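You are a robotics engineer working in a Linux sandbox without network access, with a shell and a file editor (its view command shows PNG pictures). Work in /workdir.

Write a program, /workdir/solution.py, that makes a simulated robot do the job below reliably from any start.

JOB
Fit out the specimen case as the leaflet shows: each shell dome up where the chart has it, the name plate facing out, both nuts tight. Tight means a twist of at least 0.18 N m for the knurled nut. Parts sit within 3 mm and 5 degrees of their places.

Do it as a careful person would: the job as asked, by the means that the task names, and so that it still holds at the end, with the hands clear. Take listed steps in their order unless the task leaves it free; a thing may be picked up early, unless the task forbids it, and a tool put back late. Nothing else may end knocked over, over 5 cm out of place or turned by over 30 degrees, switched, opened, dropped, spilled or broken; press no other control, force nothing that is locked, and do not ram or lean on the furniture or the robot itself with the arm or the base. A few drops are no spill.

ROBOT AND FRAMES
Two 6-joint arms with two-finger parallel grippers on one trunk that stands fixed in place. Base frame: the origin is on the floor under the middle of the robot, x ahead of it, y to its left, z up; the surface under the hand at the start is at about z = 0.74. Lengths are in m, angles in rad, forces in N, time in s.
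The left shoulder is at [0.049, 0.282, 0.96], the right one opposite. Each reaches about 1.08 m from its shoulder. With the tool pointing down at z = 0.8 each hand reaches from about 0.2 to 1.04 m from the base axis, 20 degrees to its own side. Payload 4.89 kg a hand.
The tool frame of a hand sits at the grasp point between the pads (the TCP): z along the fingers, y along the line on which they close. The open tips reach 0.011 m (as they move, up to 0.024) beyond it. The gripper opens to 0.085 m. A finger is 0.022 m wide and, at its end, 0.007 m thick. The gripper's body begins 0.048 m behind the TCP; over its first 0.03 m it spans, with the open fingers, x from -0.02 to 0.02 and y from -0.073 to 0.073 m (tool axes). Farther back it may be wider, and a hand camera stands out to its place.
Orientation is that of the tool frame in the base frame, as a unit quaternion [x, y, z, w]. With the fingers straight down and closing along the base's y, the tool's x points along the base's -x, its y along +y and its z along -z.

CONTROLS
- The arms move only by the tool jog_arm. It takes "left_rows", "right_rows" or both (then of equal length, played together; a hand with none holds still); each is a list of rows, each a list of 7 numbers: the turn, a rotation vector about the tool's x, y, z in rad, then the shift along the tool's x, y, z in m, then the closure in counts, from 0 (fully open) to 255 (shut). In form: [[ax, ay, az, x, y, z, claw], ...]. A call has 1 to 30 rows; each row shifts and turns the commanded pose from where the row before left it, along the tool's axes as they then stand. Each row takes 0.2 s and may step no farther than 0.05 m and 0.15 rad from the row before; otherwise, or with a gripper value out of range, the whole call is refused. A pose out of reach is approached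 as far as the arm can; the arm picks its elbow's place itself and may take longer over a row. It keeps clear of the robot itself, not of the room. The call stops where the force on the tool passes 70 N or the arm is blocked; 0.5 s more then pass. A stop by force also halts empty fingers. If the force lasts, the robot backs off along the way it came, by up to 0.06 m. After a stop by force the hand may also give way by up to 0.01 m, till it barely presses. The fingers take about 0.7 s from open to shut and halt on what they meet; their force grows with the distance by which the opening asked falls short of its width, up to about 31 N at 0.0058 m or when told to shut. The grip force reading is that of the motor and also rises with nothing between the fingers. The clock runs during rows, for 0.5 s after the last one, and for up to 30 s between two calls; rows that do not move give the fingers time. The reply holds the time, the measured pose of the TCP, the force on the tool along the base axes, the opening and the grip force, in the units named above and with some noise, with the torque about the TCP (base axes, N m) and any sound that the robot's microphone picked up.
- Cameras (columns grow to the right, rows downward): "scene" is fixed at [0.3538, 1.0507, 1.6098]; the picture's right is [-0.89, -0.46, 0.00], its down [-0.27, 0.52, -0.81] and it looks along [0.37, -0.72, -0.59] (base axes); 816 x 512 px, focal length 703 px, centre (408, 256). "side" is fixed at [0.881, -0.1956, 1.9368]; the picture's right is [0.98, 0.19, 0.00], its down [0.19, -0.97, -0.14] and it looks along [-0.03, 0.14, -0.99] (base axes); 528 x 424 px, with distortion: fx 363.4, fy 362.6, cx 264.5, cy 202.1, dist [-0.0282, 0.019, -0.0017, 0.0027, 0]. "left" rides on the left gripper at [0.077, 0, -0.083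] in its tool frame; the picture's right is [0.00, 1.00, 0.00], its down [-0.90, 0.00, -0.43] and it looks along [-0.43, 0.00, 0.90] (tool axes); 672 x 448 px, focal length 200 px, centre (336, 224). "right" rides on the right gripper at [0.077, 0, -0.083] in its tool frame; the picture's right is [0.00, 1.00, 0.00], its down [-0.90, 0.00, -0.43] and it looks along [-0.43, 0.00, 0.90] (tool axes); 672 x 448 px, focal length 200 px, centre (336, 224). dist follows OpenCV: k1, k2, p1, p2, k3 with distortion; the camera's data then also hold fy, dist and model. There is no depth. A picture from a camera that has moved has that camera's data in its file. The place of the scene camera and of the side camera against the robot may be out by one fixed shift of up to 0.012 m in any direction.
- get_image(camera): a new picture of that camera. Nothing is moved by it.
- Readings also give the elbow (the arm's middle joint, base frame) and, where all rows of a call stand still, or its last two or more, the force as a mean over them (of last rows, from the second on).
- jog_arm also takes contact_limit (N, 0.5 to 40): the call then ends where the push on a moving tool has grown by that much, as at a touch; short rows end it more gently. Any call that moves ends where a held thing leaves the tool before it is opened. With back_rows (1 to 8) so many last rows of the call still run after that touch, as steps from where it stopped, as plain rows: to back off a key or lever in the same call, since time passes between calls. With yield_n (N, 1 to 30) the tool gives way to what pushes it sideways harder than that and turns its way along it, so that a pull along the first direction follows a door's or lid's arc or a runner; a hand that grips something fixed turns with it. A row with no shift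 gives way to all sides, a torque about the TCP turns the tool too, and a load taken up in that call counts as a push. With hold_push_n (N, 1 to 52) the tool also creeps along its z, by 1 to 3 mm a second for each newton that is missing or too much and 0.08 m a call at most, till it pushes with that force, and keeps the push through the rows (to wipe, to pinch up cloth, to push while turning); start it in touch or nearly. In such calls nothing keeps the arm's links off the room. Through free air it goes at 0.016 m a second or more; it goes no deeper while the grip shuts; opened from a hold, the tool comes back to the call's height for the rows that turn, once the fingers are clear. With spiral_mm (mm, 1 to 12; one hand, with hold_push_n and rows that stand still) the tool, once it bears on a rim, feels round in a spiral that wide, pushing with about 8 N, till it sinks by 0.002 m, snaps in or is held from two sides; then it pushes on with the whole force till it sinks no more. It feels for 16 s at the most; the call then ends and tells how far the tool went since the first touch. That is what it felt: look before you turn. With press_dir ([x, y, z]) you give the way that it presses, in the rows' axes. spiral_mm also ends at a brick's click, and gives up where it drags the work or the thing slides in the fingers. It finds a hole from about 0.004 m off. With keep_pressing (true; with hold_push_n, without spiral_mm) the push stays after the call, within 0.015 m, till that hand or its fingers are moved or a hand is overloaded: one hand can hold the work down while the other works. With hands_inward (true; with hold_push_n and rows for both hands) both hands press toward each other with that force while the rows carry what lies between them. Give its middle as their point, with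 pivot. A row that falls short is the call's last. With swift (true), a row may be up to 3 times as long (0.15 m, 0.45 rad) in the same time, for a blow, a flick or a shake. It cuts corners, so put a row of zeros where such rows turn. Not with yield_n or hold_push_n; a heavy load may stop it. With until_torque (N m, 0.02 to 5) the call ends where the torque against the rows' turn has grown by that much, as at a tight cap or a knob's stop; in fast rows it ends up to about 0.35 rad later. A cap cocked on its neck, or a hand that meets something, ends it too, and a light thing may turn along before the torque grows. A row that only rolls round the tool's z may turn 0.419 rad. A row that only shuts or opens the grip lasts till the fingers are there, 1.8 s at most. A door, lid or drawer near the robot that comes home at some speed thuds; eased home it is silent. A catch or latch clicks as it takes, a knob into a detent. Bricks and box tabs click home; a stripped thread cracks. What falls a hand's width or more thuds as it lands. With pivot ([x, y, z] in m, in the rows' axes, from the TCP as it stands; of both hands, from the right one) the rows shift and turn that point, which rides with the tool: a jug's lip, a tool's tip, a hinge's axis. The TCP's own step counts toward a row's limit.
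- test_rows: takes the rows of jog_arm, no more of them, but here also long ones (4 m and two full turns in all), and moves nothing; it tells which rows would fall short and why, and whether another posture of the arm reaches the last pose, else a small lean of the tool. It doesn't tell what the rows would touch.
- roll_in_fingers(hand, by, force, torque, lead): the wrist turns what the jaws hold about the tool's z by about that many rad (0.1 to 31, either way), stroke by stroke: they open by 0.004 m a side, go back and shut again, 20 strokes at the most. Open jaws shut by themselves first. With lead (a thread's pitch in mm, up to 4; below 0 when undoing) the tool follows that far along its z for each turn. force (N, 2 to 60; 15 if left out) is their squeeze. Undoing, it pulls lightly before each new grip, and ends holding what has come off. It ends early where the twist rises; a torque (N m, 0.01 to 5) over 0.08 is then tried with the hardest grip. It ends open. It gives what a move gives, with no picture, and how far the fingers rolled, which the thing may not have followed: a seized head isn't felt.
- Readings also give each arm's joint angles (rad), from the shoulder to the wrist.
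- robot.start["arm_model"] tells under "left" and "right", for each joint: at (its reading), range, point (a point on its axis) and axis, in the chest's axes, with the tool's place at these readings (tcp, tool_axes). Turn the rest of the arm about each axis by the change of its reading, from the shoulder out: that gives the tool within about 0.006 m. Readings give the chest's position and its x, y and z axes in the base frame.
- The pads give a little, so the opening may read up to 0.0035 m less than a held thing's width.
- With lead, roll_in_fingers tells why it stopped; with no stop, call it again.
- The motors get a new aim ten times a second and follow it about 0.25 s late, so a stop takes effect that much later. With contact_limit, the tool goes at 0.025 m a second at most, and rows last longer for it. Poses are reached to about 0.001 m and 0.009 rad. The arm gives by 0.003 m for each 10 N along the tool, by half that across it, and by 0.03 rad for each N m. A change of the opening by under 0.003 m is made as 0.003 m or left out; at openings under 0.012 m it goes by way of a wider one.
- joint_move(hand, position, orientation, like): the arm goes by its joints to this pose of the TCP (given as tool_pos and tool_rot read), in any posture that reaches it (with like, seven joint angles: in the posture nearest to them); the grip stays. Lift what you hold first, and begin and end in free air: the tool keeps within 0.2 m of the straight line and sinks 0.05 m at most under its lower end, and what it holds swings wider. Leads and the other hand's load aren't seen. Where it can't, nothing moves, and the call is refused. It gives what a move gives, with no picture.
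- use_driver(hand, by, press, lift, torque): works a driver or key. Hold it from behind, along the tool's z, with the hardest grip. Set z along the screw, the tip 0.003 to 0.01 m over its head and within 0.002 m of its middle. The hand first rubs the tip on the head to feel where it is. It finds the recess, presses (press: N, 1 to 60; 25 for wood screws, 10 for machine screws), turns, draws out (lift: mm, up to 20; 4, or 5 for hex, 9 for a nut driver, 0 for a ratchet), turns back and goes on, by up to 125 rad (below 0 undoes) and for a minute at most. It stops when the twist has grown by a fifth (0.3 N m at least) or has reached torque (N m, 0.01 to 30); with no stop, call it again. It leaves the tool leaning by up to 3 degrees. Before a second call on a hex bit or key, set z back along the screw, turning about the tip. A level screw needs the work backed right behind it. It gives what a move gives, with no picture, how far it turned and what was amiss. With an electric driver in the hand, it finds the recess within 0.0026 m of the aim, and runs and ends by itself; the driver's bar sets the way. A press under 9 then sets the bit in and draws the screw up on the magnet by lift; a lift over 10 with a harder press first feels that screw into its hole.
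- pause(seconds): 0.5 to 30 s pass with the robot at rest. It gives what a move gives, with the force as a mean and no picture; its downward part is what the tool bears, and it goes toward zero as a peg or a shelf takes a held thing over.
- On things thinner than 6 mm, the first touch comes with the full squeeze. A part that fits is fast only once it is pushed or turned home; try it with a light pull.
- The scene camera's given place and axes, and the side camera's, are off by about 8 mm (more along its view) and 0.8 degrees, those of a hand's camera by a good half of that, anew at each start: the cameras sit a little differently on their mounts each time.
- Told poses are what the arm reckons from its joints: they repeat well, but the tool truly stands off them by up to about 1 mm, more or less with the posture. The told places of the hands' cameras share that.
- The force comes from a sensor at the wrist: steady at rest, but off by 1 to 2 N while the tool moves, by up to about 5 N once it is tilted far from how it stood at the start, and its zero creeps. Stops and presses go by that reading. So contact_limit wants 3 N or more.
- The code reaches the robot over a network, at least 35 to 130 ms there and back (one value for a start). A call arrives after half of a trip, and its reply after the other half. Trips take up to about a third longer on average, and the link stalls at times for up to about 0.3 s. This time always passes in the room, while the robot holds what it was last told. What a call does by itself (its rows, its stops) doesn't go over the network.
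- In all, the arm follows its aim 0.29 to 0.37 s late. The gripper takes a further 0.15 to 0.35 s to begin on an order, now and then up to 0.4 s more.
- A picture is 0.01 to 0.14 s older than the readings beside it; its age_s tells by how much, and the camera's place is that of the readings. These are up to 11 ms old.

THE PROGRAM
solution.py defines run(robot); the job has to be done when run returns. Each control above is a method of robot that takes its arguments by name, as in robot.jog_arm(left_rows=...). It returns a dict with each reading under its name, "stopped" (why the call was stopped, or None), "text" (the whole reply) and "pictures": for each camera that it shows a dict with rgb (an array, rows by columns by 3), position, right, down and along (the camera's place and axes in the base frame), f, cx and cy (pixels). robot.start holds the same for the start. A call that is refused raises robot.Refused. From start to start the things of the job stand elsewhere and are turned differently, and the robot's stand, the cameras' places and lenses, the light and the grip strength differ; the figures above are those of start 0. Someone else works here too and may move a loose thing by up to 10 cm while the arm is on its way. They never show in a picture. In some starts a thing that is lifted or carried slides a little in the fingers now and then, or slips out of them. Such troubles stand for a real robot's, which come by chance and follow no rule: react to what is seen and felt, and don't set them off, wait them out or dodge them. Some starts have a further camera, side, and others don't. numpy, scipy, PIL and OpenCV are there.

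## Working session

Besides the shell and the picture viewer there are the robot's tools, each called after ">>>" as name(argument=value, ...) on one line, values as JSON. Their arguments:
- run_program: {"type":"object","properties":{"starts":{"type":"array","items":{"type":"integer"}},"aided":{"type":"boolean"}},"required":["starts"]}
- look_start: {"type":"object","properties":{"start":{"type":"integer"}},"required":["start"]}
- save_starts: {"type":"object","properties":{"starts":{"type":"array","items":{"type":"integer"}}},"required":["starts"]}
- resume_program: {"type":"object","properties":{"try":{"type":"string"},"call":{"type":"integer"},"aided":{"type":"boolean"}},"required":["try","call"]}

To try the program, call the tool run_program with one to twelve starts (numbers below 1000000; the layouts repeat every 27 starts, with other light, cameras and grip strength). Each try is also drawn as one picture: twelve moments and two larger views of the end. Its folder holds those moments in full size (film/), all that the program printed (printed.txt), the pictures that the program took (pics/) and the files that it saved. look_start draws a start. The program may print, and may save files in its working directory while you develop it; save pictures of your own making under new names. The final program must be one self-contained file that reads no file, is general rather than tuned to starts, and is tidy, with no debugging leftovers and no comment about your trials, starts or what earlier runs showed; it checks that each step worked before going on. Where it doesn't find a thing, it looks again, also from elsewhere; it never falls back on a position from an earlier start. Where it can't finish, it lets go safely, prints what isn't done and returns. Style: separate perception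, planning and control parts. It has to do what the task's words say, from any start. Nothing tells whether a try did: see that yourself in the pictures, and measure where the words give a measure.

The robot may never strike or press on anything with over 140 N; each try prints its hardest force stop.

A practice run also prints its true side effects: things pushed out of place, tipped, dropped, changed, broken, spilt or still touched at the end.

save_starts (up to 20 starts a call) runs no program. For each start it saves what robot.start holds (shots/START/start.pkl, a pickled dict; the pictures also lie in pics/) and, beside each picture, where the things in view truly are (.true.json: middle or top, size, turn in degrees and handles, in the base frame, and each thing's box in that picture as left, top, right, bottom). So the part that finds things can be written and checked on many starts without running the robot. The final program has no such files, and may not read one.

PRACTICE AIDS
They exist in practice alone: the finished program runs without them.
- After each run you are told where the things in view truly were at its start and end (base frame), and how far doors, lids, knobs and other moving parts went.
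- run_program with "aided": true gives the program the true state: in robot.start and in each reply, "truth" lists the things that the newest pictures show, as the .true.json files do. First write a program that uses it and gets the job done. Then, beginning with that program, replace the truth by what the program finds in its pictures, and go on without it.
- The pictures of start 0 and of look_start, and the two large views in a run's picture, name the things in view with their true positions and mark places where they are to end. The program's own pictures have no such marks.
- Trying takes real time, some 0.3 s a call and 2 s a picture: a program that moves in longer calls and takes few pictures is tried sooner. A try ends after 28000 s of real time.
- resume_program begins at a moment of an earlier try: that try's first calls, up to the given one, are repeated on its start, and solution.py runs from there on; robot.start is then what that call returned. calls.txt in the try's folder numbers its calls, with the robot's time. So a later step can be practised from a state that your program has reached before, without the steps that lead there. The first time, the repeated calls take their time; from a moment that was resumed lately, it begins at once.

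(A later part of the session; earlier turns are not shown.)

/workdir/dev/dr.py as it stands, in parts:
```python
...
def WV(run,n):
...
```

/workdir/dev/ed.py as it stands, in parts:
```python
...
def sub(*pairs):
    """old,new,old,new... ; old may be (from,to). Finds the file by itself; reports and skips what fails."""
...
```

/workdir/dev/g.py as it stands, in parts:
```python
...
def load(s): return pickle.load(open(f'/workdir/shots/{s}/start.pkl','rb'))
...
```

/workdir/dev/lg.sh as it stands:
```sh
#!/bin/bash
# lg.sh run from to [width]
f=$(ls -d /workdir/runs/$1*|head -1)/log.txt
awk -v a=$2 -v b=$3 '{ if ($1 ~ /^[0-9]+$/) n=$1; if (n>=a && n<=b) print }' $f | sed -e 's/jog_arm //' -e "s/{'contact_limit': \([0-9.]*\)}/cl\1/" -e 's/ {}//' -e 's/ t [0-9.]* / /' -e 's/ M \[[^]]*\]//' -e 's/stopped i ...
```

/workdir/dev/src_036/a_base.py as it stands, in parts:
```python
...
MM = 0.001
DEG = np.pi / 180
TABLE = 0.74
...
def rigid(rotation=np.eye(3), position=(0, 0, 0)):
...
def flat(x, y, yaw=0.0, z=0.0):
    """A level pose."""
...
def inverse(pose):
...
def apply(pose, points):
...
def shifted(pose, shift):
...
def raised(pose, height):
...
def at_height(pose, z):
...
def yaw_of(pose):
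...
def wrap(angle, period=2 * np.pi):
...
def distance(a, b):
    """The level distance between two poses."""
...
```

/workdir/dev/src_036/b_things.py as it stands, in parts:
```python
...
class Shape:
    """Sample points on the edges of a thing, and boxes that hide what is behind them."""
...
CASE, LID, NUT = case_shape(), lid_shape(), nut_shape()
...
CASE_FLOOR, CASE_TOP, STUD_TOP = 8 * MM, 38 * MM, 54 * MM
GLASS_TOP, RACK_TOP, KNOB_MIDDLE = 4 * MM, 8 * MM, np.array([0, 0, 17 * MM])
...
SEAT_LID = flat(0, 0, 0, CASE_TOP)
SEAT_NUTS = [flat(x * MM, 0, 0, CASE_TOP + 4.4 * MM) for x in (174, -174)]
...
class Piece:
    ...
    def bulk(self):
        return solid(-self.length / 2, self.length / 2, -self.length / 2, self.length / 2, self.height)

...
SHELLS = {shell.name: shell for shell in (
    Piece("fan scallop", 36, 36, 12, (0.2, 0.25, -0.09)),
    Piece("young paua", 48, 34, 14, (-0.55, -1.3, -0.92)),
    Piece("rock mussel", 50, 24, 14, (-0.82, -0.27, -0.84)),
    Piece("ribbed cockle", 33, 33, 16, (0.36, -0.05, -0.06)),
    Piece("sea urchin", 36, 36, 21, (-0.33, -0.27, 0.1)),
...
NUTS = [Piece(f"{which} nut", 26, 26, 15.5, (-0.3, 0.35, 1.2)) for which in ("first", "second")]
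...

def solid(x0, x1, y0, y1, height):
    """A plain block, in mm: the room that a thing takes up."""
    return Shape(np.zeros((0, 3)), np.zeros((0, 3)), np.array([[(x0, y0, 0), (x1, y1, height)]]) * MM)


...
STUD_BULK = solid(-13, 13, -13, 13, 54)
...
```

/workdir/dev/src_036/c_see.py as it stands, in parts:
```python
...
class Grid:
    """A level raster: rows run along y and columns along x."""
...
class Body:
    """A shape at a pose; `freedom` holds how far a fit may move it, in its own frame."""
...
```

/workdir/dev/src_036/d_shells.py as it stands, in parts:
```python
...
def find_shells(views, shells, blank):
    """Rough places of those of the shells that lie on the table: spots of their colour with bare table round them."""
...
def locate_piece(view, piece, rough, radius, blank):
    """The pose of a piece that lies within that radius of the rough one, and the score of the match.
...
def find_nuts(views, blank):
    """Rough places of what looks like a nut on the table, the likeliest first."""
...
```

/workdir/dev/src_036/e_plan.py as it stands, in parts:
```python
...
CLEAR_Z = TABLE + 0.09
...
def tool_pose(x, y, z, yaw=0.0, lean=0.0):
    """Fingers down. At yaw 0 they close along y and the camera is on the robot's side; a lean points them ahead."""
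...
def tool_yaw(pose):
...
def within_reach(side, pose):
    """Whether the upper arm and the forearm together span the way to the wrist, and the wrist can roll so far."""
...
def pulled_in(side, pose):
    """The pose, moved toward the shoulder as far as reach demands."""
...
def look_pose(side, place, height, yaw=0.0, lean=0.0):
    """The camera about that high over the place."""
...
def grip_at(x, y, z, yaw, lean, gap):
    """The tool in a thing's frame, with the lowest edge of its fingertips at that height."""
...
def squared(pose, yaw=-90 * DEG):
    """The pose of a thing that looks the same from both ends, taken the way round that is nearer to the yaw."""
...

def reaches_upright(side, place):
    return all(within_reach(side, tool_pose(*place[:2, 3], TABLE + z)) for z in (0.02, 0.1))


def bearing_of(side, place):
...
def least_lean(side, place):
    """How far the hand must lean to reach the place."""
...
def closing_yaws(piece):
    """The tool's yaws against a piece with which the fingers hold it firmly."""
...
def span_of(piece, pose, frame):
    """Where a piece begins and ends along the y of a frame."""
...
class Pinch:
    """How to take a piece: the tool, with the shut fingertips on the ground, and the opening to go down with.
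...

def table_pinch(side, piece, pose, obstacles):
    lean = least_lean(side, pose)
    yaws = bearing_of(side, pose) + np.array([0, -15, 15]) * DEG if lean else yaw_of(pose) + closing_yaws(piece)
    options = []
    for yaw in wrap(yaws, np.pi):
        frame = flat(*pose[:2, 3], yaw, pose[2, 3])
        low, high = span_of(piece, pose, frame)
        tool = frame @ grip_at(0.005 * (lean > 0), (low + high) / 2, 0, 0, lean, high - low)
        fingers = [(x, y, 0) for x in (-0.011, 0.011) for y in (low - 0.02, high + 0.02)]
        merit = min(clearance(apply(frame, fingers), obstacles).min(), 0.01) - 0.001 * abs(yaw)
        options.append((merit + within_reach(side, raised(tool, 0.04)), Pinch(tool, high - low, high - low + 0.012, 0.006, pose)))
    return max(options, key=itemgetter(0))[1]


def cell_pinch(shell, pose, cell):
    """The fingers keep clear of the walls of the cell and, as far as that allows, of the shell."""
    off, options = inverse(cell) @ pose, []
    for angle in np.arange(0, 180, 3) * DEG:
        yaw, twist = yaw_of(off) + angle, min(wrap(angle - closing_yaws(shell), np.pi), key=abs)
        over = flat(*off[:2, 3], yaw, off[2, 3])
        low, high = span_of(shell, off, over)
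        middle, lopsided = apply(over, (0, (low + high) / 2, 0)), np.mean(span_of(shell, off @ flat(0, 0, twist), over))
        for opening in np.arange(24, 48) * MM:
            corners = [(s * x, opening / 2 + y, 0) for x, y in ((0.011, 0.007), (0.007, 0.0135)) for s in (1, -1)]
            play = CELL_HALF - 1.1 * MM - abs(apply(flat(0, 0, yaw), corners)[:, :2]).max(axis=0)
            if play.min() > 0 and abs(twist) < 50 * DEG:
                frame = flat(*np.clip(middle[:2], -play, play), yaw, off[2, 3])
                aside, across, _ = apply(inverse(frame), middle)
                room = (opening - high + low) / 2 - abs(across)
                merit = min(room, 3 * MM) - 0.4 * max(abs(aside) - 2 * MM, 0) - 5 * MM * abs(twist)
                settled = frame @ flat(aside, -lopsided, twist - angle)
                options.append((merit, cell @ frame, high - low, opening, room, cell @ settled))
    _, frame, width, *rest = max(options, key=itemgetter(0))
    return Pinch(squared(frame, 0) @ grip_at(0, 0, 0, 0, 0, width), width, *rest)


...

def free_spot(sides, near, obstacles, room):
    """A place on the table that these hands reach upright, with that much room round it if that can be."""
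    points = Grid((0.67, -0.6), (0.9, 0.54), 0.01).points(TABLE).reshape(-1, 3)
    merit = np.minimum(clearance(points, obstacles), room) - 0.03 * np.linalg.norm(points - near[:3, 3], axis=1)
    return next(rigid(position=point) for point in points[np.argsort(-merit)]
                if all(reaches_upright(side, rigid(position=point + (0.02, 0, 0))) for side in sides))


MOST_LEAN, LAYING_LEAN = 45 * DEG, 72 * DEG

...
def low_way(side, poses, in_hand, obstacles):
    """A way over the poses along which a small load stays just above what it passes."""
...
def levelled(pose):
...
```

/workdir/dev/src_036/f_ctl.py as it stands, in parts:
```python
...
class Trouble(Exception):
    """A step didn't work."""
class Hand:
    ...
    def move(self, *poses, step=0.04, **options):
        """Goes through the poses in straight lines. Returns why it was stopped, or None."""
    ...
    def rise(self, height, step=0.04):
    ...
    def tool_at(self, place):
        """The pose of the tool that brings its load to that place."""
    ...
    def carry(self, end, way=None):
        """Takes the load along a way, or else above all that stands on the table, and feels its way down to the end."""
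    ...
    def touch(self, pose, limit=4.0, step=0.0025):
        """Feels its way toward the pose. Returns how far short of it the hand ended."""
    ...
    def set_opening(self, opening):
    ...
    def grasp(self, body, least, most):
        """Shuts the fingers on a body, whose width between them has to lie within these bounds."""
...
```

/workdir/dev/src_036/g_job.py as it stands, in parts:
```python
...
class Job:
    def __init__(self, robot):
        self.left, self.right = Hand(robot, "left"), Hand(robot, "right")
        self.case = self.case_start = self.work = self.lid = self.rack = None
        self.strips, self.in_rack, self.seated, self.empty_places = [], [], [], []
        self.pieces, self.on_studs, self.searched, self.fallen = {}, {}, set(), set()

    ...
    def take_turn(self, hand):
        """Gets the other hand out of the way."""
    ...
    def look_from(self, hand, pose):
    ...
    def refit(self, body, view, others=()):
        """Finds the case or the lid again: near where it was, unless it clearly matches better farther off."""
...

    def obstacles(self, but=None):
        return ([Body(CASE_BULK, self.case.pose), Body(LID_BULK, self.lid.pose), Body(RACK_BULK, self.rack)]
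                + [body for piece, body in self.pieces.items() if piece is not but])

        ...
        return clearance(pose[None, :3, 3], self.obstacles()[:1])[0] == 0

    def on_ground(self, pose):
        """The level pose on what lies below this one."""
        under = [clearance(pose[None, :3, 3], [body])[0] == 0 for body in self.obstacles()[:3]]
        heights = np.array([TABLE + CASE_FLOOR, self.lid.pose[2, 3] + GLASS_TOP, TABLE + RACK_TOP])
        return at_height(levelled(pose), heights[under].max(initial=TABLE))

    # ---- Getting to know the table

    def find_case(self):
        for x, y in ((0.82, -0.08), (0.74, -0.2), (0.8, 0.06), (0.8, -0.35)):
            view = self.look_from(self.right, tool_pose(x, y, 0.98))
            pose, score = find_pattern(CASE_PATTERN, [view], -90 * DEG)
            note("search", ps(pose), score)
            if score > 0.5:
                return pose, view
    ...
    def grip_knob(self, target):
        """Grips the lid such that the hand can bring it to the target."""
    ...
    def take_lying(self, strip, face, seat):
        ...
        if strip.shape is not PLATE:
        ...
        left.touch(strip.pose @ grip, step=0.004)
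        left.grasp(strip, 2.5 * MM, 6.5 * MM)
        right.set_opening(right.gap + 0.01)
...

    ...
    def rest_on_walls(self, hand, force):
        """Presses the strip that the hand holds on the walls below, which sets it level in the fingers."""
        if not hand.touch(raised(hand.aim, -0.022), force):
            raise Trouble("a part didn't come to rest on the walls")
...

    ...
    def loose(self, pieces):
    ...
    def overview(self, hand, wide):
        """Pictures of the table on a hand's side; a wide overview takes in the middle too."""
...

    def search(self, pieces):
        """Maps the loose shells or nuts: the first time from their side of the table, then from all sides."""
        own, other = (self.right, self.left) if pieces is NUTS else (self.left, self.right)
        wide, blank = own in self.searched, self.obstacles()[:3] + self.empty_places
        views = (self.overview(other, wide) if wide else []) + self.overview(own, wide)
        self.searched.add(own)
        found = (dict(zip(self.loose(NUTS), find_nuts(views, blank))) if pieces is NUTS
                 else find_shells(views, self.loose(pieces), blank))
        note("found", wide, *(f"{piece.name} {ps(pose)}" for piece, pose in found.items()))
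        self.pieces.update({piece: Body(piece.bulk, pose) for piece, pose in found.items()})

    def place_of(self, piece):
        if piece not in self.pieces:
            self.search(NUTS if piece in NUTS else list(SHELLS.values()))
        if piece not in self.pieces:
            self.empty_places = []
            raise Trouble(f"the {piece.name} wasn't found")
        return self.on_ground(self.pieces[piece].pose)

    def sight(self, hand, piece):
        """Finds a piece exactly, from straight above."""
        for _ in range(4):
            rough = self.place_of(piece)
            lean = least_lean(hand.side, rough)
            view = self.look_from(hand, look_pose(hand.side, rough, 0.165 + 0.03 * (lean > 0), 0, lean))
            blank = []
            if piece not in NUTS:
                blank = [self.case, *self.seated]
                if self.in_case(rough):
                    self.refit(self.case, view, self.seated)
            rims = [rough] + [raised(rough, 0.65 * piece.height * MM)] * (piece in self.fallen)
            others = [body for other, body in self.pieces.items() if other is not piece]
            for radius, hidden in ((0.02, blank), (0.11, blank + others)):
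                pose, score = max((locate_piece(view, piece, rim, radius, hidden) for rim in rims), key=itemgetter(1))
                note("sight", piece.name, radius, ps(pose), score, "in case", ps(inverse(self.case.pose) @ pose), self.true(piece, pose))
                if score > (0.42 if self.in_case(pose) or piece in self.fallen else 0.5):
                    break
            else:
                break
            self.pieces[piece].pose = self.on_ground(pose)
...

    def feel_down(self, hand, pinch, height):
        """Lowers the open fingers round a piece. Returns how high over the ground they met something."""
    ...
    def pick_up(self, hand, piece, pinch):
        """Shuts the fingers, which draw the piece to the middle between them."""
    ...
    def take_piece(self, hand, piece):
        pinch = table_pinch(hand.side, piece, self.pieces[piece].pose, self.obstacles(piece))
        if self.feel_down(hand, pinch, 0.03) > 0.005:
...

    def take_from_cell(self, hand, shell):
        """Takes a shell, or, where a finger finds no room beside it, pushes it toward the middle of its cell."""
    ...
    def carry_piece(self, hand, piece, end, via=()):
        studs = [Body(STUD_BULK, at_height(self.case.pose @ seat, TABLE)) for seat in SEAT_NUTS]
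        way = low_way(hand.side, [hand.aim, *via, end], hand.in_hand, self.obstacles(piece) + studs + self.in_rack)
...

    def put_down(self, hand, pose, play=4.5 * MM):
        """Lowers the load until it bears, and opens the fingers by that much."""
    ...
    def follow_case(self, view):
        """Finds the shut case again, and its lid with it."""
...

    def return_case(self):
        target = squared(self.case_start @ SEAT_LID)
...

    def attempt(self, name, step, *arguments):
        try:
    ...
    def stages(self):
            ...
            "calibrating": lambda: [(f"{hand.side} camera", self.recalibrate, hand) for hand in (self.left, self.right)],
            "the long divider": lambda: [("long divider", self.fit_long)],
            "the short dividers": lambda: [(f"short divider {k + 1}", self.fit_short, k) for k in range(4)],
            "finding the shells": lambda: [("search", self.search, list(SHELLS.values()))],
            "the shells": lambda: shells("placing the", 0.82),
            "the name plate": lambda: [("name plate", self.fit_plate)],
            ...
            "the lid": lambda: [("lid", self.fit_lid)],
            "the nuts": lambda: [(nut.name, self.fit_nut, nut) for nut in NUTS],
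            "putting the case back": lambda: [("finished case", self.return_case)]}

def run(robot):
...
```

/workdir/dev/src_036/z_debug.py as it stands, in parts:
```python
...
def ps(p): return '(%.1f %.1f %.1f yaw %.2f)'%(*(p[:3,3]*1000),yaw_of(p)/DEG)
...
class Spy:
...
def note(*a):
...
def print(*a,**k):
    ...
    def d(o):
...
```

View /workdir/v/a.png

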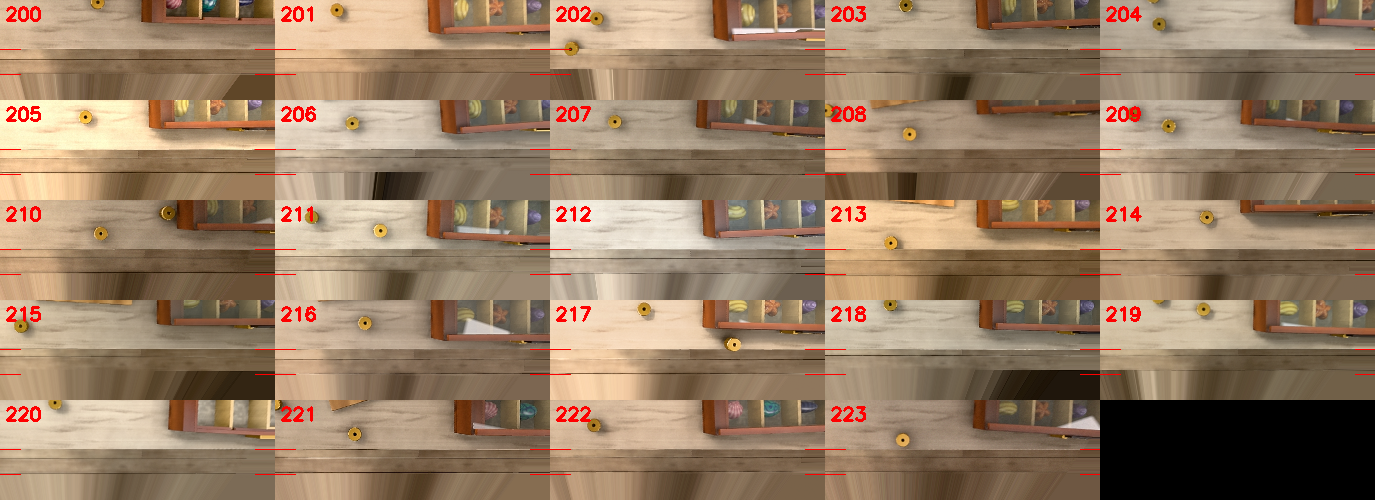

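```bash
cd /workdir/dev; grep -n "^def \|^class " src/c_see.py src/a_base.py src/d_tumbled.py | cut -c1-130; sed -n '/^def hidden_behind/,/^def /p;/^def slide_pattern/,/^def /p' src/c_see.py; cat ed.py
```

```text
src/c_see.py:15:def tip_reach(gap):
src/c_see.py:20:class Camera:
src/c_see.py:27:class View:
src/c_see.py:83:class Grid:
src/c_see.py:102:def top_down(view, grid, z):
src/c_see.py:109:def redness(colours):
src/c_see.py:113:def yellowness(colours):
src/c_see.py:117:def edge_field(colours, valid):
src/c_see.py:129:class Pattern:
src/c_see.py:139:def box_points(x0, x1, y0, y1):
src/c_see.py:144:def top_edges(shape, pose, height):
src/c_see.py:166:def stamp(points, weights, yaw, step):
src/c_see.py:176:def slide_pattern(pattern, views, grid, yaws, blank=(), ground=TABLE):
src/c_see.py:203:def find_pattern(pattern, views, yaw, blank=()):
src/c_see.py:215:class Body:
src/c_see.py:224:def hidden_behind(points, eye, bodies, inset=0.4 * MM):
src/c_see.py:236:def measure_edges(view, body, bodies, reach):
src/c_see.py:262:def solve_robustly(misfit, weights, size, scale):
src/c_see.py:276:def fit(bodies, views, reaches=(4, 2.5, 1.5, 1.5), remount=False):
src/c_see.py:308:def stepped(poses, steps, centre=np.zeros(3)):
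src/c_see.py:316:def edge_merits(shape, poses, view, edges, blur, power):
src/c_see.py:329:def hunt(body, view, steps, centre):
src/c_see.py:344:def steps_within(spans, counts):
src/c_see.py:350:def end_shift(view, strip, start, limit):
src/c_see.py:365:def case_in_one_view(view, rough):
src/c_see.py:380:def calibrate(views, rough):
src/a_base.py:26:def turn(vector):
src/a_base.py:30:def turn_vector(rotation):
src/a_base.py:34:def rigid(rotation=np.eye(3), position=(0, 0, 0)):
src/a_base.py:40:def flat(x, y, yaw=0.0, z=0.0):
src/a_base.py:45:def nudge(step):
src/a_base.py:50:def inverse(pose):
src/a_base.py:54:def apply(pose, points):
src/a_base.py:58:def shifted(pose, shift):
src/a_base.py:62:def raised(pose, height):
src/a_base.py:66:def at_height(pose, z):
src/a_base.py:70:def yaw_of(pose):
src/a_base.py:74:def tilt_of(pose):
src/a_base.py:78:def wrap(angle, period=2 * np.pi):
src/a_base.py:82:def distance(a, b):
src/d_tumbled.py:5:class Face:
src/d_tumbled.py:12:def lightness(colours):
src/d_tumbled.py:16:def likeness(colour, spread):
src/d_tumbled.py:23:def loop(corners, z=0.0):
src/d_tumbled.py:29:def strip_faces(strip, notches=(), side=1, tints=(lightness,) * 3):
src/d_tumbled.py:40:def lid_faces():
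src/d_tumbled.py:49:def face_edges(view, face, blank):
src/d_tumbled.py:61:def find_face(face, near, views, blank):
src/d_tumbled.py:82:def find_fallen(body, views, blank):
def slide_pattern(pattern, views, grid, yaws, blank=(), ground=TABLE):
    """The pose in which the pattern matches best, and how well (about 1 for a clear match)."""
    edges, tint, count = 0, 0, 1e-6
    for view in views:
        colours, valid = top_down(view, grid, ground + pattern.height)
        points = grid.points(ground + pattern.height).reshape(-1, 3)
        valid &= ~hidden_behind(points, view.pose[:3, 3], blank, -3 * MM).reshape(valid.shape)
        edges = edges + edge_field(colours @ pattern.emphasis.astype(np.float32), valid)
        tint = tint + np.clip(pattern.tint(colours) / 0.3, 0, 1) * valid
        count = count + valid
    layers = [(layer / count).astype(np.float32) for layer in (edges.real, edges.imag, tint)]
    outline, tinted, plain = (np.vstack(part) for part in (pattern.edges, pattern.tinted, pattern.plain))
    patches = np.vstack([tinted, plain])
    signs = np.r_[np.full(len(tinted), 1 / len(tinted)), np.full(len(plain), -1 / len(plain))]
    best = (-np.inf, None)
    for yaw in yaws:
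        doubled = 2 * (np.arctan2(outline[:, 3], outline[:, 2]) + yaw)
        kernels = [stamp(outline[:, :2], part(doubled) / len(outline), yaw, grid.step) for part in (np.cos, np.sin)]
        kernels.append(stamp(patches, pattern.tint_weight * signs, yaw, grid.step))
        score = sum(cv2.filter2D(layer, -1, kernel, borderType=cv2.BORDER_CONSTANT)
                    for layer, kernel in zip(layers, kernels))
        cell = np.unravel_index(score.argmax(), score.shape)
        if score[cell] > best[0]:
            best = (float(score[cell]), flat(*grid.place(*cell), yaw, ground))
    return best[1], best[0]


def find_pattern(pattern, views, yaw, blank=()):
def hidden_behind(points, eye, bodies, inset=0.4 * MM):
    hidden = np.zeros(len(points), bool)
    for body in bodies:
        local = apply(inverse(body.pose), points)
        ray = apply(inverse(body.pose), eye) - local + 1e-12
        for low, high in body.shape.boxes:
            first, second = (low + inset - local) / ray, (high - inset - local) / ray
            enter, leave = np.minimum(first, second).max(axis=1), np.maximum(first, second).min(axis=1)
            hidden |= (enter < leave) & (leave > 0) & (enter < 1)
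    return hidden


def measure_edges(view, body, bodies, reach):
import glob
def sub(*pairs):
    """old,new,old,new... ; old may be (from,to). Finds the file by itself; reports and skips what fails."""
    for a,b in zip(pairs[::2],pairs[1::2]):
        key=a[0] if isinstance(a,tuple) else a
        hits=[(p,s) for p in glob.glob('/workdir/dev/src/*.py') for s in [open(p).read()] for _ in range(s.count(key))]
        if len(hits)!=1: print('SKIPPED',len(hits),repr(key[:90]));continue
        p,s=hits[0]
        if isinstance(a,tuple):
            i=s.index(a[0]);j=s.find(a[1],i) if a[1] else len(s)
            if j<0: print('SKIPPED no end',a);continue
            s=s[:i]+b+s[j:]
        else: s=s.replace(a,b)
        open(p,'w').write(s)
```

```bash
cd /workdir/dev; cat src/d_tumbled.py; grep -n "clearance(" src/*.py | cut -c1-170; cut -c1-140 ../runs/036_start215/printed.txt | head -20
```

```text
# ---- Dividers, the plate and the lid after a fall: the outline of the face that is uppermost is looked for.


@dataclass(eq=False)
class Face:
    """A counter-clockwise outline, its pose in the thing, and the tint by which it stands out."""
    outline: Shape
    frame: np.ndarray
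    tint: object


def lightness(colours):
    return colours.mean(axis=-1)


def likeness(colour, spread):
    return lambda colours: np.exp(-0.5 * (((appearance(colours) - colour) / spread) ** 2).sum(axis=-1))


SLATE, WHITE = likeness((-0.95, 0.14, 0.13), (0.35, 0.12, 0.2)), likeness((0.35, -0.05, -0.09), (0.2, 0.08, 0.12))


def loop(corners, z=0.0):
    """The edges round a level polygon; the long ones get their points more thinly."""
    pairs = zip(corners, np.roll(corners, -1, axis=0))
    return [line((*a, z), (*b, z), 1.5 + np.linalg.norm(b - a) / 14) for a, b in pairs]


def strip_faces(strip, notches=(), side=1, tints=(lightness,) * 3):
    """The top, the front and the back of a strip. Its notches are in the upper side (1) or the lower one (-1)."""
    half, thick, height = strip.boxes[0, 1] / MM
    rim = [(x + dx, y) for x in reversed(notches) for dx, y in ((3, height / 2), (3, 0), (-3, 0), (-3, height / 2))]
    flank = side * np.array([(-half, -height / 2), (half, -height / 2), (half, height / 2), *rim, (-half, height / 2)])
    top = np.array([(-half, -thick), (half, -thick), (half, thick), (-half, thick)])
    front = rigid(turn((np.pi / 2, 0, 0)), (0, -thick * MM, height * MM / 2))
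    frames = flat(0, 0, 0, height * MM), front, flat(0, 0, np.pi) @ front
    return [Face(shape_from_mm(loop(corners)), *rest) for corners, *rest in zip((top, flank, flank), frames, tints)]


def lid_faces():
    rail = np.array([(-181.5, 67.5), (181.5, 67.5), (181.5, 77.5), (-181.5, 77.5)])
    return [Face(shape_from_mm([*loop(rail), *loop(-rail), ring((0, 0, 16.6), 11, 12)]), flat(0, 0, 0, 7.9 * MM), redness)]


FACES = {LONG_DIVIDER: strip_faces(LONG_DIVIDER, SHORT_SLOTS_MM), SHORT_DIVIDER: strip_faces(SHORT_DIVIDER, (0,), -1),
         PLATE: strip_faces(PLATE, tints=(SLATE, WHITE, SLATE)), LID: lid_faces()}


def face_edges(view, face, blank):
    """The directions in which the face's outline would run along the edges of a picture, but for known bodies."""
    valid = view.clear.astype(np.uint8)
    for body in blank:
        for low, high in body.shape.boxes:
            corners = view.project(apply(body.pose, list(product(*zip(low - MM, high + MM)))))
            cv2.fillConvexPoly(valid, cv2.convexHull(corners.clip(-9999, 9999).astype(np.int32)), 0)
    tint = face.tint(cv2.GaussianBlur(np.log(view.rgb + 8), (0, 0), 0.7) - view.table_colour())
    slope = cv2.Sobel(tint, -1, 1, 0) + 1j * cv2.Sobel(tint, -1, 0, 1)
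    return 1j * slope / np.hypot(abs(slope), 0.4) * valid


def find_face(face, near, views, blank):
    """The merit and the pose of a face that lies about level near a pose: random poses are bettered step by step."""
    random, count = np.random.default_rng(0), 100000
    poses = np.tile(np.eye(4), (count, 1, 1))
    angles = random.normal(0, (18, 5, 10), (count, 3)) * DEG + (yaw_of(near @ face.frame), 0, 0)
    poses[:, :3, :3] = Rotation.from_euler("ZYX", angles).as_matrix()
    poses[:, :2, 3] = random.normal(near[:2, 3], 0.035, (count, 2))
    poses[:, 2, 3] = TABLE + face.frame[2, 3] * face.frame[2, 2] + random.triangular(0, 0.008, 0.055, count)
    length, width, _ = np.maximum(face.outline.points.max(axis=0), 0.012)
    spread = np.array([3, 1, 1, 1 / width, 1 / length, 1 / length]) * MM
    edges = [face_edges(view, face, blank) for view in views]
    for blur, keep in zip((3, 2.5, 2, 2, 1.5, 1.5, 1.2, 1, 0.7, 0.5, 0.5), (700, 400, 300, 200, 100, 70, 50, 40, 30, 20, 1)):
        merits = np.mean([edge_merits(face.outline, poses, *pair, blur, 1) for pair in zip(views, edges)], axis=0)
        merits -= 0.4 * (1 - poses[:, 2, 2])
        best = merits.reshape(-1, 50).argmax(axis=1) + np.arange(0, len(poses), 50)
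        best = best[np.argsort(-merits[best])[:keep]]
        steps = random.normal(0, spread * blur, (keep * 50, 6)) * (random.random((keep * 50, 6)) < 0.4)
        poses, kept = stepped(poses[best].repeat(50, axis=0), steps), poses[best[0]]
    return merits[best[0]], kept


def find_fallen(body, views, blank):
    """The face that a fallen body shows uppermost, with its merit and its pose."""
    return max(((face, *find_face(face, body.pose, views, blank)) for face in FACES[body.shape]), key=itemgetter(1))


src/e_plan.py:126:def clearance(points, bodies):
src/e_plan.py:191:        merit = min(clearance(apply(frame, fingers), obstacles).min(), 0.01) - 0.001 * abs(yaw)
src/e_plan.py:230:            room = min(clearance(lane, obstacles).min(), clearance(lane[:1], obstacles)[0] - 0.015, 0.04)
src/e_plan.py:245:    merit = np.minimum(clearance(points, obstacles), room) - 0.03 * np.linalg.norm(points - near[:3, 3], axis=1)
src/e_plan.py:267:        room = min(clearance(apply(frame, sweep), obstacles).min(), 0.035)
src/e_plan.py:276:    room = np.min([clearance(points + (0, y, 0), obstacles) for y in np.arange(0, 0.3, 0.03)], axis=0)
src/e_plan.py:349:    tops = np.max([(body.pose[2, 3] + body.shape.boxes[0, 1, 2]) * (clearance(points, [body]) < 0.05)
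src/g_job.py:80:        return clearance(pose[None, :3, 3], self.obstacles()[:1])[0] == 0
src/g_job.py:84:        under = [clearance(pose[None, :3, 3], [body])[0] == 0 for body in self.obstacles()[:3]]
src/g_job.py:563:            if hand is self.left and clearance(self.pieces[shell].pose[None, :3, 3], obstacles)[0] > 0.04:
88 short divider 1: the right hand was stopped in row 11 (right hand): the held thing left the tool; the commanded pose is now the measured 
111 short divider 1: the left hand missed its grip
187 short divider 1: the right hand was stopped in row 5 (right hand): the held thing left the tool; the commanded pose is now the measured 
199 short divider 1: a part that is not in its place wasn't found
211 short divider 1: a part that is not in its place wasn't found
223 short divider 1: a part that is not in its place wasn't found
225 FAILED ['short divider 1']
285 placing the turban snail: the left hand missed its grip
329 placing the sea urchin: the left hand was stopped in row 28 (left hand): the held thing left the tool; the commanded pose is now the mea
509 first nut: the right hand was stopped in row 7 (right hand): the held thing left the tool; the commanded pose is now the measured one
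```

```bash
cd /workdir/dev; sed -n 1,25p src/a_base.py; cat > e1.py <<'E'
from ed import sub
sub(
("def solid(x0, x1, y0, y1, height):", None),
'''def solid(*blocks):
    """The room that a thing takes up, as blocks (x0, x1, y0, y1, height) in mm."""
    boxes = [[(x0, y0, 0), (x1, y1, height)] for x0, x1, y0, y1, height in blocks]
    return Shape(np.zeros((0, 3)), np.zeros((0, 3)), np.array(boxes) * MM)


CASE_BULK = solid((-184, 184, -82, 82, 38), (-34, 34, -87, -82, 34))
STUDS_BULK = solid((-187, -161, -13, 13, 54), (161, 187, -13, 13, 54))
LID_BULK = solid((-182, 182, -78, 78, 25))
LID_RELIEF = solid((-182, 182, -78, 78, 4), (-182, 182, -78, -67, 8), (-182, 182, 67, 78, 8),
                   (-11, 11, -11, 11, 25), (-182, -166, -8, 8, 20), (166, 182, -8, 8, 20))
RACK_BULK = solid((-100, 150, -180, 25, 8))
FINGER_BULK = solid((-11, 11, -7, 7, 60))
''',
"return solid(-self.length / 2, self.length / 2, -self.length / 2, self.length / 2, self.height)",
"return solid((-self.length / 2, self.length / 2, -self.length / 2, self.length / 2, self.height))",
("def clearance(points, bodies):", "def reaches_upright"),
'''def clearance(points, bodies, above=0.0):
    """The level distance of each point from the nearest part of the bodies that rises over a height; negative inside."""
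    least = np.full(len(points), np.inf)
    for body in bodies:
        local = apply(inverse(body.pose), points)[:, :2]
        for low, high in body.shape.boxes[body.pose[2, 3] + body.shape.boxes[:, 1, 2] > above, :, :2]:
            beyond = np.maximum(low - local, local - high)
            least = np.minimum(least, np.linalg.norm(beyond.clip(0), axis=1) + beyond.max(axis=1).clip(max=0))
    return least


def lies_over(pose, body):
    return clearance(pose[None, :3, 3], [body])[0] <= 0


''',
("def table_pinch(side, piece, pose, obstacles):", "def cell_pinch"),
'''def table_pinch(side, piece, pose, obstacles, cramped):
    """The fingers keep clear of what stands round the piece. In a cramped place any hold will do, also off centre."""
    lean = least_lean(side, pose)
    yaws = bearing_of(side, pose) + np.array([0, -15, 15]) * DEG if lean else yaw_of(pose) + closing_yaws(piece)
    holds, options = [(yaw, 0, 0) for yaw in yaws], []
    if cramped and not lean:
        holds += product(yaw_of(pose) + np.arange(0, 180, 15) * DEG, (0, 5 * MM, -5 * MM), [4 * MM])
    for yaw, aside, penalty in holds:
        frame = flat(*pose[:2, 3], wrap(yaw, np.pi), pose[2, 3]) @ flat(aside, 0)
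        low, high = span_of(piece, pose, frame)
        tool = frame @ grip_at(0.005 * (lean > 0), (low + high) / 2, 0, 0, lean, high - low)
        fingers = [(x, y, 0) for x in (-0.011, 0, 0.011) for k in (6, 13, 20) for y in (low - k * MM, high + k * MM)]
        room = min(clearance(apply(frame, fingers), obstacles, pose[2, 3] + 3 * MM).min(), 0.01)
        merit = room - penalty - 0.3 * abs(aside) - 0.001 * abs(yaw_of(frame)) + within_reach(side, raised(tool, 0.04))
        options.append((merit, Pinch(tool, high - low, high - low + 0.012, 0.006, pose)))
    return max(options, key=itemgetter(0))[1]


def finger_bulks(pinch):
    """The room that the open fingers take."""
    middle = flat(*pinch.tool[:2, 3], tool_yaw(pinch.tool), pinch.settled[2, 3])
    return [Body(FINGER_BULK, middle @ flat(0, s * (pinch.opening / 2 + 7 * MM))) for s in (1, -1)]


''',
("def free_spot(sides, near, obstacles, room):", "MOST_LEAN, LAYING_LEAN"),
'''def free_spot(sides, near, obstacles, room, extent=((0, 0, 0),)):
    """A place on the table that these hands reach upright, with that much room round an extent if that can be."""
    points = Grid((0.67, -0.6), (0.9, 0.54), 0.01).points(TABLE).reshape(-1, 3)
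    free = np.min([clearance(points + offset, obstacles) for offset in extent], axis=0)
    merit = np.minimum(free, room) - 0.03 * np.linalg.norm(points - near[:3, 3], axis=1)
    return next(rigid(position=point) for point in points[np.argsort(-merit)]
                if all(reaches_upright(side, rigid(position=point + (0.02, 0, 0))) for side in sides))


def studs_in_reach(case, nuts):
    """The place to which the case has to be drawn for the right hand to reach both studs, as far as there is room."""
    for _ in range(12):
        nearer = shifted(case, (-5 * MM, 0, 0))
        if (all(reaches_upright("right", shifted(case @ seat, (0.012, 0, 0))) for seat in SEAT_NUTS)
                or nearer[0, 3] < 0.695 or clearance(apply(nearer, CASE.points), nuts).min() < 5 * MM):
            break
        case = nearer
    return case


''',
'''    tops = np.max([(body.pose[2, 3] + body.shape.boxes[0, 1, 2]) * (clearance(points, [body]) < 0.05)
''','''    tops = np.max([(body.pose[2, 3] + body.shape.boxes[0, 1, 2]) * (clearance(points, [body]) < 0.05)
''',
# ---- job
"self.pieces, self.on_studs, self.searched, self.fallen = {}, {}, set(), set()",
"self.pieces, self.felt, self.on_studs, self.searched, self.fallen = {}, {}, {}, set(), set()",
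("    def obstacles(self, but=None):", "    # ---- Getting to know the table"),
'''    def fixtures(self):
        return [Body(CASE_BULK, self.case.pose), Body(LID_BULK, self.lid.pose), Body(RACK_BULK, self.rack)]

    def obstacles(self, but=None):
        return ([Body(CASE_BULK, self.case.pose), Body(STUDS_BULK, self.case.pose), Body(LID_RELIEF, self.lid.pose),
                 Body(RACK_BULK, self.rack), *self.in_rack]
                + [body for piece, body in self.pieces.items() if piece is not but])

    def in_case(self, pose):
        return lies_over(pose, self.fixtures()[0])

    def on_ground(self, pose):
        """The level pose on what lies below this one."""
        heights = np.array([TABLE + CASE_FLOOR, self.lid.pose[2, 3] + GLASS_TOP, TABLE + RACK_TOP])
        under = [lies_over(pose, body) for body in self.fixtures()]
        return at_height(levelled(pose), heights[under].max(initial=TABLE))

''',
"left.grasp(strip, 2.5 * MM, 6.5 * MM)","left.grasp(strip, 2.5 * MM, 10 * MM)",
"if not hand.touch(raised(hand.aim, -0.022), force):","if not hand.touch(raised(hand.aim, -0.032), force):",
("    def search(self, pieces):", "    def sight(self, hand, piece):"),
'''    def search(self, pieces):
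        """Maps the loose shells or nuts: the first time from their side of the table, then from all sides."""
        own, other = (self.right, self.left) if pieces is NUTS else (self.left, self.right)
        wide, strangers = own in self.searched, [body for piece, body in self.pieces.items() if piece not in pieces]
        blank = self.fixtures() + self.in_rack + self.empty_places + strangers
        views = (self.overview(other, wide) if wide else []) + self.overview(own, wide)
        self.searched.add(own)
        found = (dict(zip(self.loose(NUTS), find_nuts(views, blank))) if pieces is NUTS
                 else find_shells(views, self.loose(pieces), blank))
        note("found", wide, *(f"{piece.name} {ps(pose)}" for piece, pose in found.items()))
        self.pieces.update({piece: Body(piece.bulk, pose) for piece, pose in found.items()})

    def rummage(self, piece):
        """Looks for a piece in the case and on and about the lid."""
        matches, blank = [], self.backdrop(piece) + list(self.pieces.values()) + self.empty_places
        for body, x in product((self.case, self.lid), (-0.09, 0.09)):
            place = self.on_ground(body.pose @ flat(x, 0))
            view = self.look_from(self.take_turn(self.right), look_pose("right", place, 0.2))
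            matches.append(locate_piece(view, piece, place, 0.11, blank))
        pose, score = max(matches, key=itemgetter(1))
        note("rummage", piece.name, ps(pose), score)
        if score > 0.5:
            self.pieces[piece] = Body(piece.bulk, pose)

    def place_of(self, piece):
        if piece not in self.pieces:
            self.search(NUTS if piece in NUTS else list(SHELLS.values()))
        if piece not in self.pieces:
            self.rummage(piece)
        if piece not in self.pieces:
            self.empty_places = []
            raise Trouble(f"the {piece.name} wasn't found")
        return self.on_ground(self.pieces[piece].pose)

    def backdrop(self, piece):
        """The fitted parts that could be taken for a piece."""
        return [Body(LID_RELIEF, self.lid.pose)] if piece in NUTS else [self.case, *self.seated]

''',
'''            blank = []
            if piece not in NUTS:
                blank = [self.case, *self.seated]
                if self.in_case(rough):
                    self.refit(self.case, view, self.seated)
''','''            if piece not in NUTS and self.in_case(rough):
                self.refit(self.case, view, self.seated)
''',
"for radius, hidden in ((0.02, blank), (0.11, blank + others)):",
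"for radius, hidden in ((0.02, self.backdrop(piece)), (0.11, self.backdrop(piece) + others)):",
("        pinch = table_pinch(hand.side, piece, self.pieces[piece].pose, self.obstacles(piece))", "    def take_from_cell"),
'''        """Takes a piece that lies in the open. Where the fingers have met something, they don't go again."""
        felt = self.felt.pop(piece, [])
        pinch = table_pinch(hand.side, piece, self.pieces[piece].pose, self.obstacles(piece) + felt, bool(felt))
        if self.feel_down(hand, pinch, 0.045 if felt else 0.03) > 0.005:
            self.felt[piece] = felt + finger_bulks(pinch)
            raise Trouble(f"the fingers met something beside the {piece.name}")
        self.pick_up(hand, piece, pinch)

''',
("        studs = [Body(STUD_BULK, at_height", "    def put_down"),
'''        hand.carry(end, low_way(hand.side, [hand.aim, *via, end], hand.in_hand, self.obstacles(piece)))

''',
("    def return_case(self):", "    def attempt(self"),
'''    def slide_case(self, place):
        """Slides the shut case by the knob of its lid."""
        target = squared(place @ SEAT_LID)
        hand = self.grip_knob(target)
        before = self.lid.pose
        hand.move(hand.tool_at(target), step=0.005, contact_limit=15)
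        hand.set_opening(0.04)
        hand.rise(0.03)
        self.lid.pose = at_height(levelled(self.lid.pose), target[2, 3])
        self.case.pose = self.lid.pose @ inverse(before) @ self.case.pose

    def bring_studs_near(self):
        place = studs_in_reach(self.case.pose, [self.pieces[nut] for nut in NUTS if nut in self.pieces])
        note("studs", ps(self.case.pose), ps(place))
        if distance(place, self.case.pose) > MM:
            self.slide_case(place)
            self.follow_case(self.look_from(self.right, look_pose("right", self.case.pose, 0.24)))

    # ---- The whole job

    def carry_off(self, hand):
        """Takes a hand's load over a free part of the table."""
        self.take_turn(hand)
        upright = tool_pose(0, 0, TABLE + 0.075, tool_yaw(hand.aim))
        extent = apply(upright @ hand.in_hand, np.linspace(*hand.load.shape.boxes[0], 9))
        obstacles = [body for body in self.obstacles() if body is not hand.load]
        spot = free_spot([hand.side], hand.aim, obstacles, 0.06, extent)
        hand.carry(shifted(upright, (*spot[:2, 3], 0)))

    def let_go(self):
        """Sets down what a hand still holds, and draws both hands back."""
        for hand in sorted((self.left, self.right), key=lambda hand: hand.pinching):
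            if hand.opening == 0:
                hand.set_opening(0)
            if hand.load not in (None, self.case, self.lid):
                with suppress(Trouble):
                    self.carry_off(hand)
            if hand.pinching:
                hand.touch(raised(hand.aim, -0.08), 3)
                hand.set_opening(hand.gap + 0.006)
            elif hand.opening == 0:
                self.fallen |= {piece for piece, body in self.pieces.items() if body is hand.last_load
                                and (body.pose - self.on_ground(body.pose))[2, 3] > 0.012}
            back = hand.aim @ flat(0, 0, 0, -0.03 * (hand.aim[2, 3] < 0.9))
            hand.move(*(pulled_in(hand.side, at_height(back, max(z, back[2, 3]))) for z in (0, CLEAR_Z)))

''',
('''            "the long divider": lambda''','''            "the shells": lambda'''),
'''            "finding the loose things": lambda: [("search for the nuts", self.search, NUTS),
                                                 ("search for the shells", self.search, list(SHELLS.values()))],
            "the long divider": lambda: [("long divider", self.fit_long)],
            **{f"short divider {k + 1}": lambda k=k: [(f"short divider {k + 1}", self.fit_short, k)] for k in range(4)},
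''',
'''            "the nuts": lambda: [(nut.name, self.fit_nut, nut) for nut in NUTS],
            "putting the case back": lambda: [("finished case", self.return_case)]}''',
'''            "bringing the studs within reach": lambda: [("studs", self.bring_studs_near)],
            "the nuts": lambda: [(nut.name, self.fit_nut, nut) for nut in NUTS],
            "putting the case back": lambda: [("finished case", self.slide_case, self.case_start)]}''',
)
E
python3 e1.py; grep -n "obstacles()\[:\|STUD_BULK\|return_case" src/*.py
```

```text
"""Fits out the specimen case: dividers, shells, name plate, lid and nuts.

Parts of this file: geometry, the things of the job, perception, planning, control, the job.
Lengths are in metres and poses are 4 x 4 matrices in the base frame unless said otherwise.
"""
from dataclasses import dataclass, field
from itertools import product
from operator import itemgetter

import cv2
import numpy as np
from scipy import ndimage
from scipy.optimize import linear_sum_assignment
from scipy.spatial.transform import Rotation

# ======================================================================================
# Geometry
# ======================================================================================

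MM = 0.001
DEG = np.pi / 180
TABLE = 0.74
UP = np.array([0.0, 0.0, 1.0])
```

```bash
cd /workdir/dev; cat > e1.py <<'E'
from ed import sub
sub("from dataclasses import dataclass, field","from contextlib import suppress\nfrom dataclasses import dataclass, field",
"(body.pose[2, 3] + body.shape.boxes[0, 1, 2]) * (clearance","(body.pose[2, 3] + body.shape.boxes[:, 1, 2].max()) * (clearance",
"clearance(self.pieces[shell].pose[None, :3, 3], obstacles)[0] > 0.04","clearance(self.pieces[shell].pose[None, :3, 3], obstacles)[0] > 0.04")
E
python3 e1.py; sed -n '/^class Body/,/^def /p' src/c_see.py | head; grep -n -B1 "^class Body" src/c_see.py
cat > t2.py <<'E'
from dr import *
from multiprocessing import Pool
def job(run):
    out=[]
    order=sorted((pickle.load(open(f,'rb'))+(f,) for f in glob.glob(run+'/state_*.pkl')),key=lambda t:t[0])
    views=sorted(int(f[-8:-4]) for f in glob.glob(run+'/v0*.pkl'))
    for n,st,f in order:
        nm=f.split('state_')[1][:-4]
        case=Body(CASE,st['case'][2]);lid=st['lid'][2]
        pieces={k:Body(({**SHELLS,**{x.name:x for x in NUTS}})[k].bulk,b[2]) for k,b in st['pieces'][1].items()}
        if nm.startswith('placing') and len(out)<30:
            v=WV(run,max(k for k in views if k<=n))
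            seated=[Body(globals()[b[1]],b[2]) for b in st['seated'][1]]
            place=at_height(levelled(v.pose),TABLE+CASE_FLOOR)
            for k,b in pieces.items():
                if k in SHELLS and not lies_over(b.pose,Body(CASE_BULK,case.pose)) and np.random.rand()<.5:
                    p,s=locate_piece(v,SHELLS[k],place,.11,[case,*seated,*pieces.values()])
                    out.append((round(s,2),k,run[-3:],v is None,np.round((inverse(case.pose)@p)[:2,3]*1e3)))
        if nm=='lid':
            for k in [k for k in views if k>n]:
                v=WV(run,k)
                if distance(v.pose,case.pose)<.2 and v.pose[2,3]<.99 and pickle.load(open(run+f'/v{k:04d}.pkl','rb'))['gap']<.03:
                    for x in(-.09,.09):
                        p,s=locate_piece(v,NUTS[0],raised(lid@flat(x,0),GLASS_TOP),.11,[Body(LID_RELIEF,lid)])
                        out.append((round(s,2),'nut',run[-3:],k,np.round((inverse(case.pose)@p)[:2,3]*1e3)))
                    break
    return out
with Pool(6) as P: R=sum(P.map(job,sorted(glob.glob('/workdir/runs/036_start*'))),[])
for k in list(SHELLS)+['nut']:
    r=sorted([x for x in R if x[1]==k],key=lambda x:-x[0]);print(k,len(r),[(x[0],x[2],x[4].tolist()) for x in r[:4]])
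E
nproc; time python3 t2.py
```

```text
class Body:
    """A shape at a pose; `freedom` holds how far a fit may move it, in its own frame."""
    shape: Shape
    pose: np.ndarray
    freedom: np.ndarray = field(default_factory=lambda: np.zeros(6))
    support: float = 0.0
    seen: int = 0


def hidden_behind(points, eye, bodies, inset=0.4 * MM):
214-@dataclass(eq=False)
215:class Body:
2
fan scallop 62 [(0.46, '217', [137.0, -104.0]), (0.42, '215', [48.0, -22.0]), (0.38, '214', [53.0, 24.0]), (0.36, '214', [51.0, 24.0])]
young paua 49 [(0.46, '213', [244.0, -11.0]), (0.44, '215', [246.0, -15.0]), (0.44, '217', [134.0, -98.0]), (0.44, '223', [231.0, 53.0])]
rock mussel 37 [(0.48, '223', [206.0, 48.0]), (0.46, '219', [240.0, 42.0]), (0.45, '218', [231.0, 30.0]), (0.45, '221', [-257.0, -36.0])]
ribbed cockle 30 [(0.5, '215', [51.0, -24.0]), (0.5, '217', [135.0, -105.0]), (0.46, '223', [125.0, 124.0]), (0.39, '218', [-130.0, 49.0])]
sea urchin 25 [(0.55, '216', [-272.0, 70.0]), (0.37, '222', [-225.0, -96.0]), (0.35, '219', [54.0, 38.0]), (0.35, '222', [-122.0, -49.0])]
spotted cowrie 22 [(1.03, '217', [135.0, -107.0]), (0.71, '214', [255.0, -85.0]), (0.56, '215', [48.0, -26.0]), (0.55, '213', [235.0, 30.0])]
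turban snail 18 [(0.55, '221', [271.0, -74.0]), (0.44, '217', [133.0, -104.0]), (0.35, '214', [-75.0, 21.0]), (0.33, '222', [-220.0, -95.0])]
violet snail 21 [(0.65, '217', [133.0, -107.0]), (0.55, '215', [53.0, -24.0]), (0.4, '223', [-54.0, 51.0]), (0.39, '215', [-17.0, -40.0])]
cushion star 16 [(0.41, '215', [53.0, -28.0]), (0.34, '213', [231.0, 25.0]), (0.34, '220', [28.0, 100.0]), (0.33, '212', [226.0, 27.0])]
wedge clam 20 [(0.51, '216', [228.0, 32.0]), (0.51, '220', [30.0, 97.0]), (0.5, '220', [34.0, 95.0]), (0.36, '216', [11.0, 180.0])]
nut 22 [(0.6, '212', [-174.0, 28.0]), (0.6, '215', [-172.0, 52.0]), (0.6, '218', [-174.0, 25.0]), (0.6, '222', [174.0, -26.0])]
real	1m29.502s
user	2m54.773s
sys	0m1.435s
```

```bash
cd /workdir/dev; cat > t1.py <<'E'
import re,glob,numpy as np,collections
D=collections.defaultdict(list)
for f in glob.glob('/workdir/runs/036_start*/log.txt'):
    if '220' in f: continue
    for m in re.finditer(r'# sight (\w+ \w+) (0\.\d+) \(([-\d. ]+) yaw [-\d.]+\) ([-\d.]+) in case \(([-\d. ]+) yaw',open(f).read()):
        z=float(m[5].split()[2]);D[m[1].replace('first ','').replace('second ',''),z>6].append(float(m[4]))
for k in sorted(D): v=np.sort(D[k]);print(k,len(v),v[:6],'median',np.median(v))
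E
python3 t1.py; ./lg.sh 036_start215 505 530 170 | grep "#"
```

```text
('cushion star', False) 13 [0.79 0.81 0.82 0.82 0.82 0.86] median 0.87
('cushion star', True) 26 [0.58 0.72 0.75 0.85 0.86 0.89] median 1.01
('fan scallop', False) 20 [0.78 0.82 0.83 0.83 0.84 0.84] median 0.875
('fan scallop', True) 23 [0.65 0.66 0.67 0.69 0.7  0.71] median 0.75
('nut', False) 32 [1.11 1.13 1.16 1.17 1.19 1.2 ] median 1.26
('nut', True) 2 [1.15 1.2 ] median 1.1749999999999998
('ribbed cockle', False) 17 [0.91 0.95 0.97 0.98 1.03 1.08] median 1.12
('ribbed cockle', True) 23 [0.33 0.72 0.81 0.83 0.83 0.85] median 0.89
('rock mussel', False) 17 [0.24 0.93 1.03 1.04 1.07 1.11] median 1.18
('rock mussel', True) 23 [0.99 1.   1.03 1.05 1.05 1.05] median 1.11
('sea urchin', False) 19 [0.62 0.64 0.67 0.67 0.67 0.68] median 0.7
('sea urchin', True) 25 [0.63 0.76 0.83 0.88 0.88 0.89] median 1.01
('spotted cowrie', False) 11 [0.72 0.72 0.73 0.74 0.88 0.91] median 0.91
('spotted cowrie', True) 24 [0.57 0.58 0.59 0.6  0.61 0.61] median 0.76
('turban snail', False) 18 [0.38 1.03 1.04 1.05 1.07 1.08] median 1.1549999999999998
('turban snail', True) 22 [0.67 0.67 0.69 0.7  0.7  0.7 ] median 0.8049999999999999
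('violet snail', False) 13 [0.82 1.08 1.12 1.15 1.16 1.17] median 1.19
('violet snail', True) 22 [1.19 1.21 1.23 1.24 1.25 1.26] median 1.27
('wedge clam', False) 14 [0.9  0.92 0.94 0.97 0.99 0.99] median 1.0
('wedge clam', True) 24 [1.07 1.1  1.11 1.12 1.12 1.13] median 1.165
('young paua', False) 18 [1.1  1.19 1.24 1.26 1.27 1.28] median 1.3050000000000002
('young paua', True) 24 [0.85 1.19 1.19 1.19 1.2  1.2 ] median 1.27
   # down width 26.00 opening 38.00 room 6.00 high 0.65 yaw -0.00
   # gap 25.70
   #! first nut: the right hand was STOP 7 held thing left the tool; the commanded pose is now the measured one
   # sight first nut 0.02 (675.5 -427.4 748.0 yaw 0.00) 1.15 in case (421.9 -54.9 8.0 yaw 90.13) 
   # sight first nut 0.02 (672.2 -429.7 740.0 yaw 0.00) 1.26 in case (424.2 -58.2 0.0 yaw 90.13) 
   # down width 26.00 opening 38.00 room 6.00 high 0.25 yaw -0.00
   # gap 25.40
   # refit case False (730.4 -6.4 739.9 yaw -90.10) 0.59 719 moved 1.26
   # refit case True (730.4 -6.4 739.9 yaw -90.10) 0.59 719 moved 1.26
   # nut (-0.5 0.9 5.4 yaw 90.10)
```

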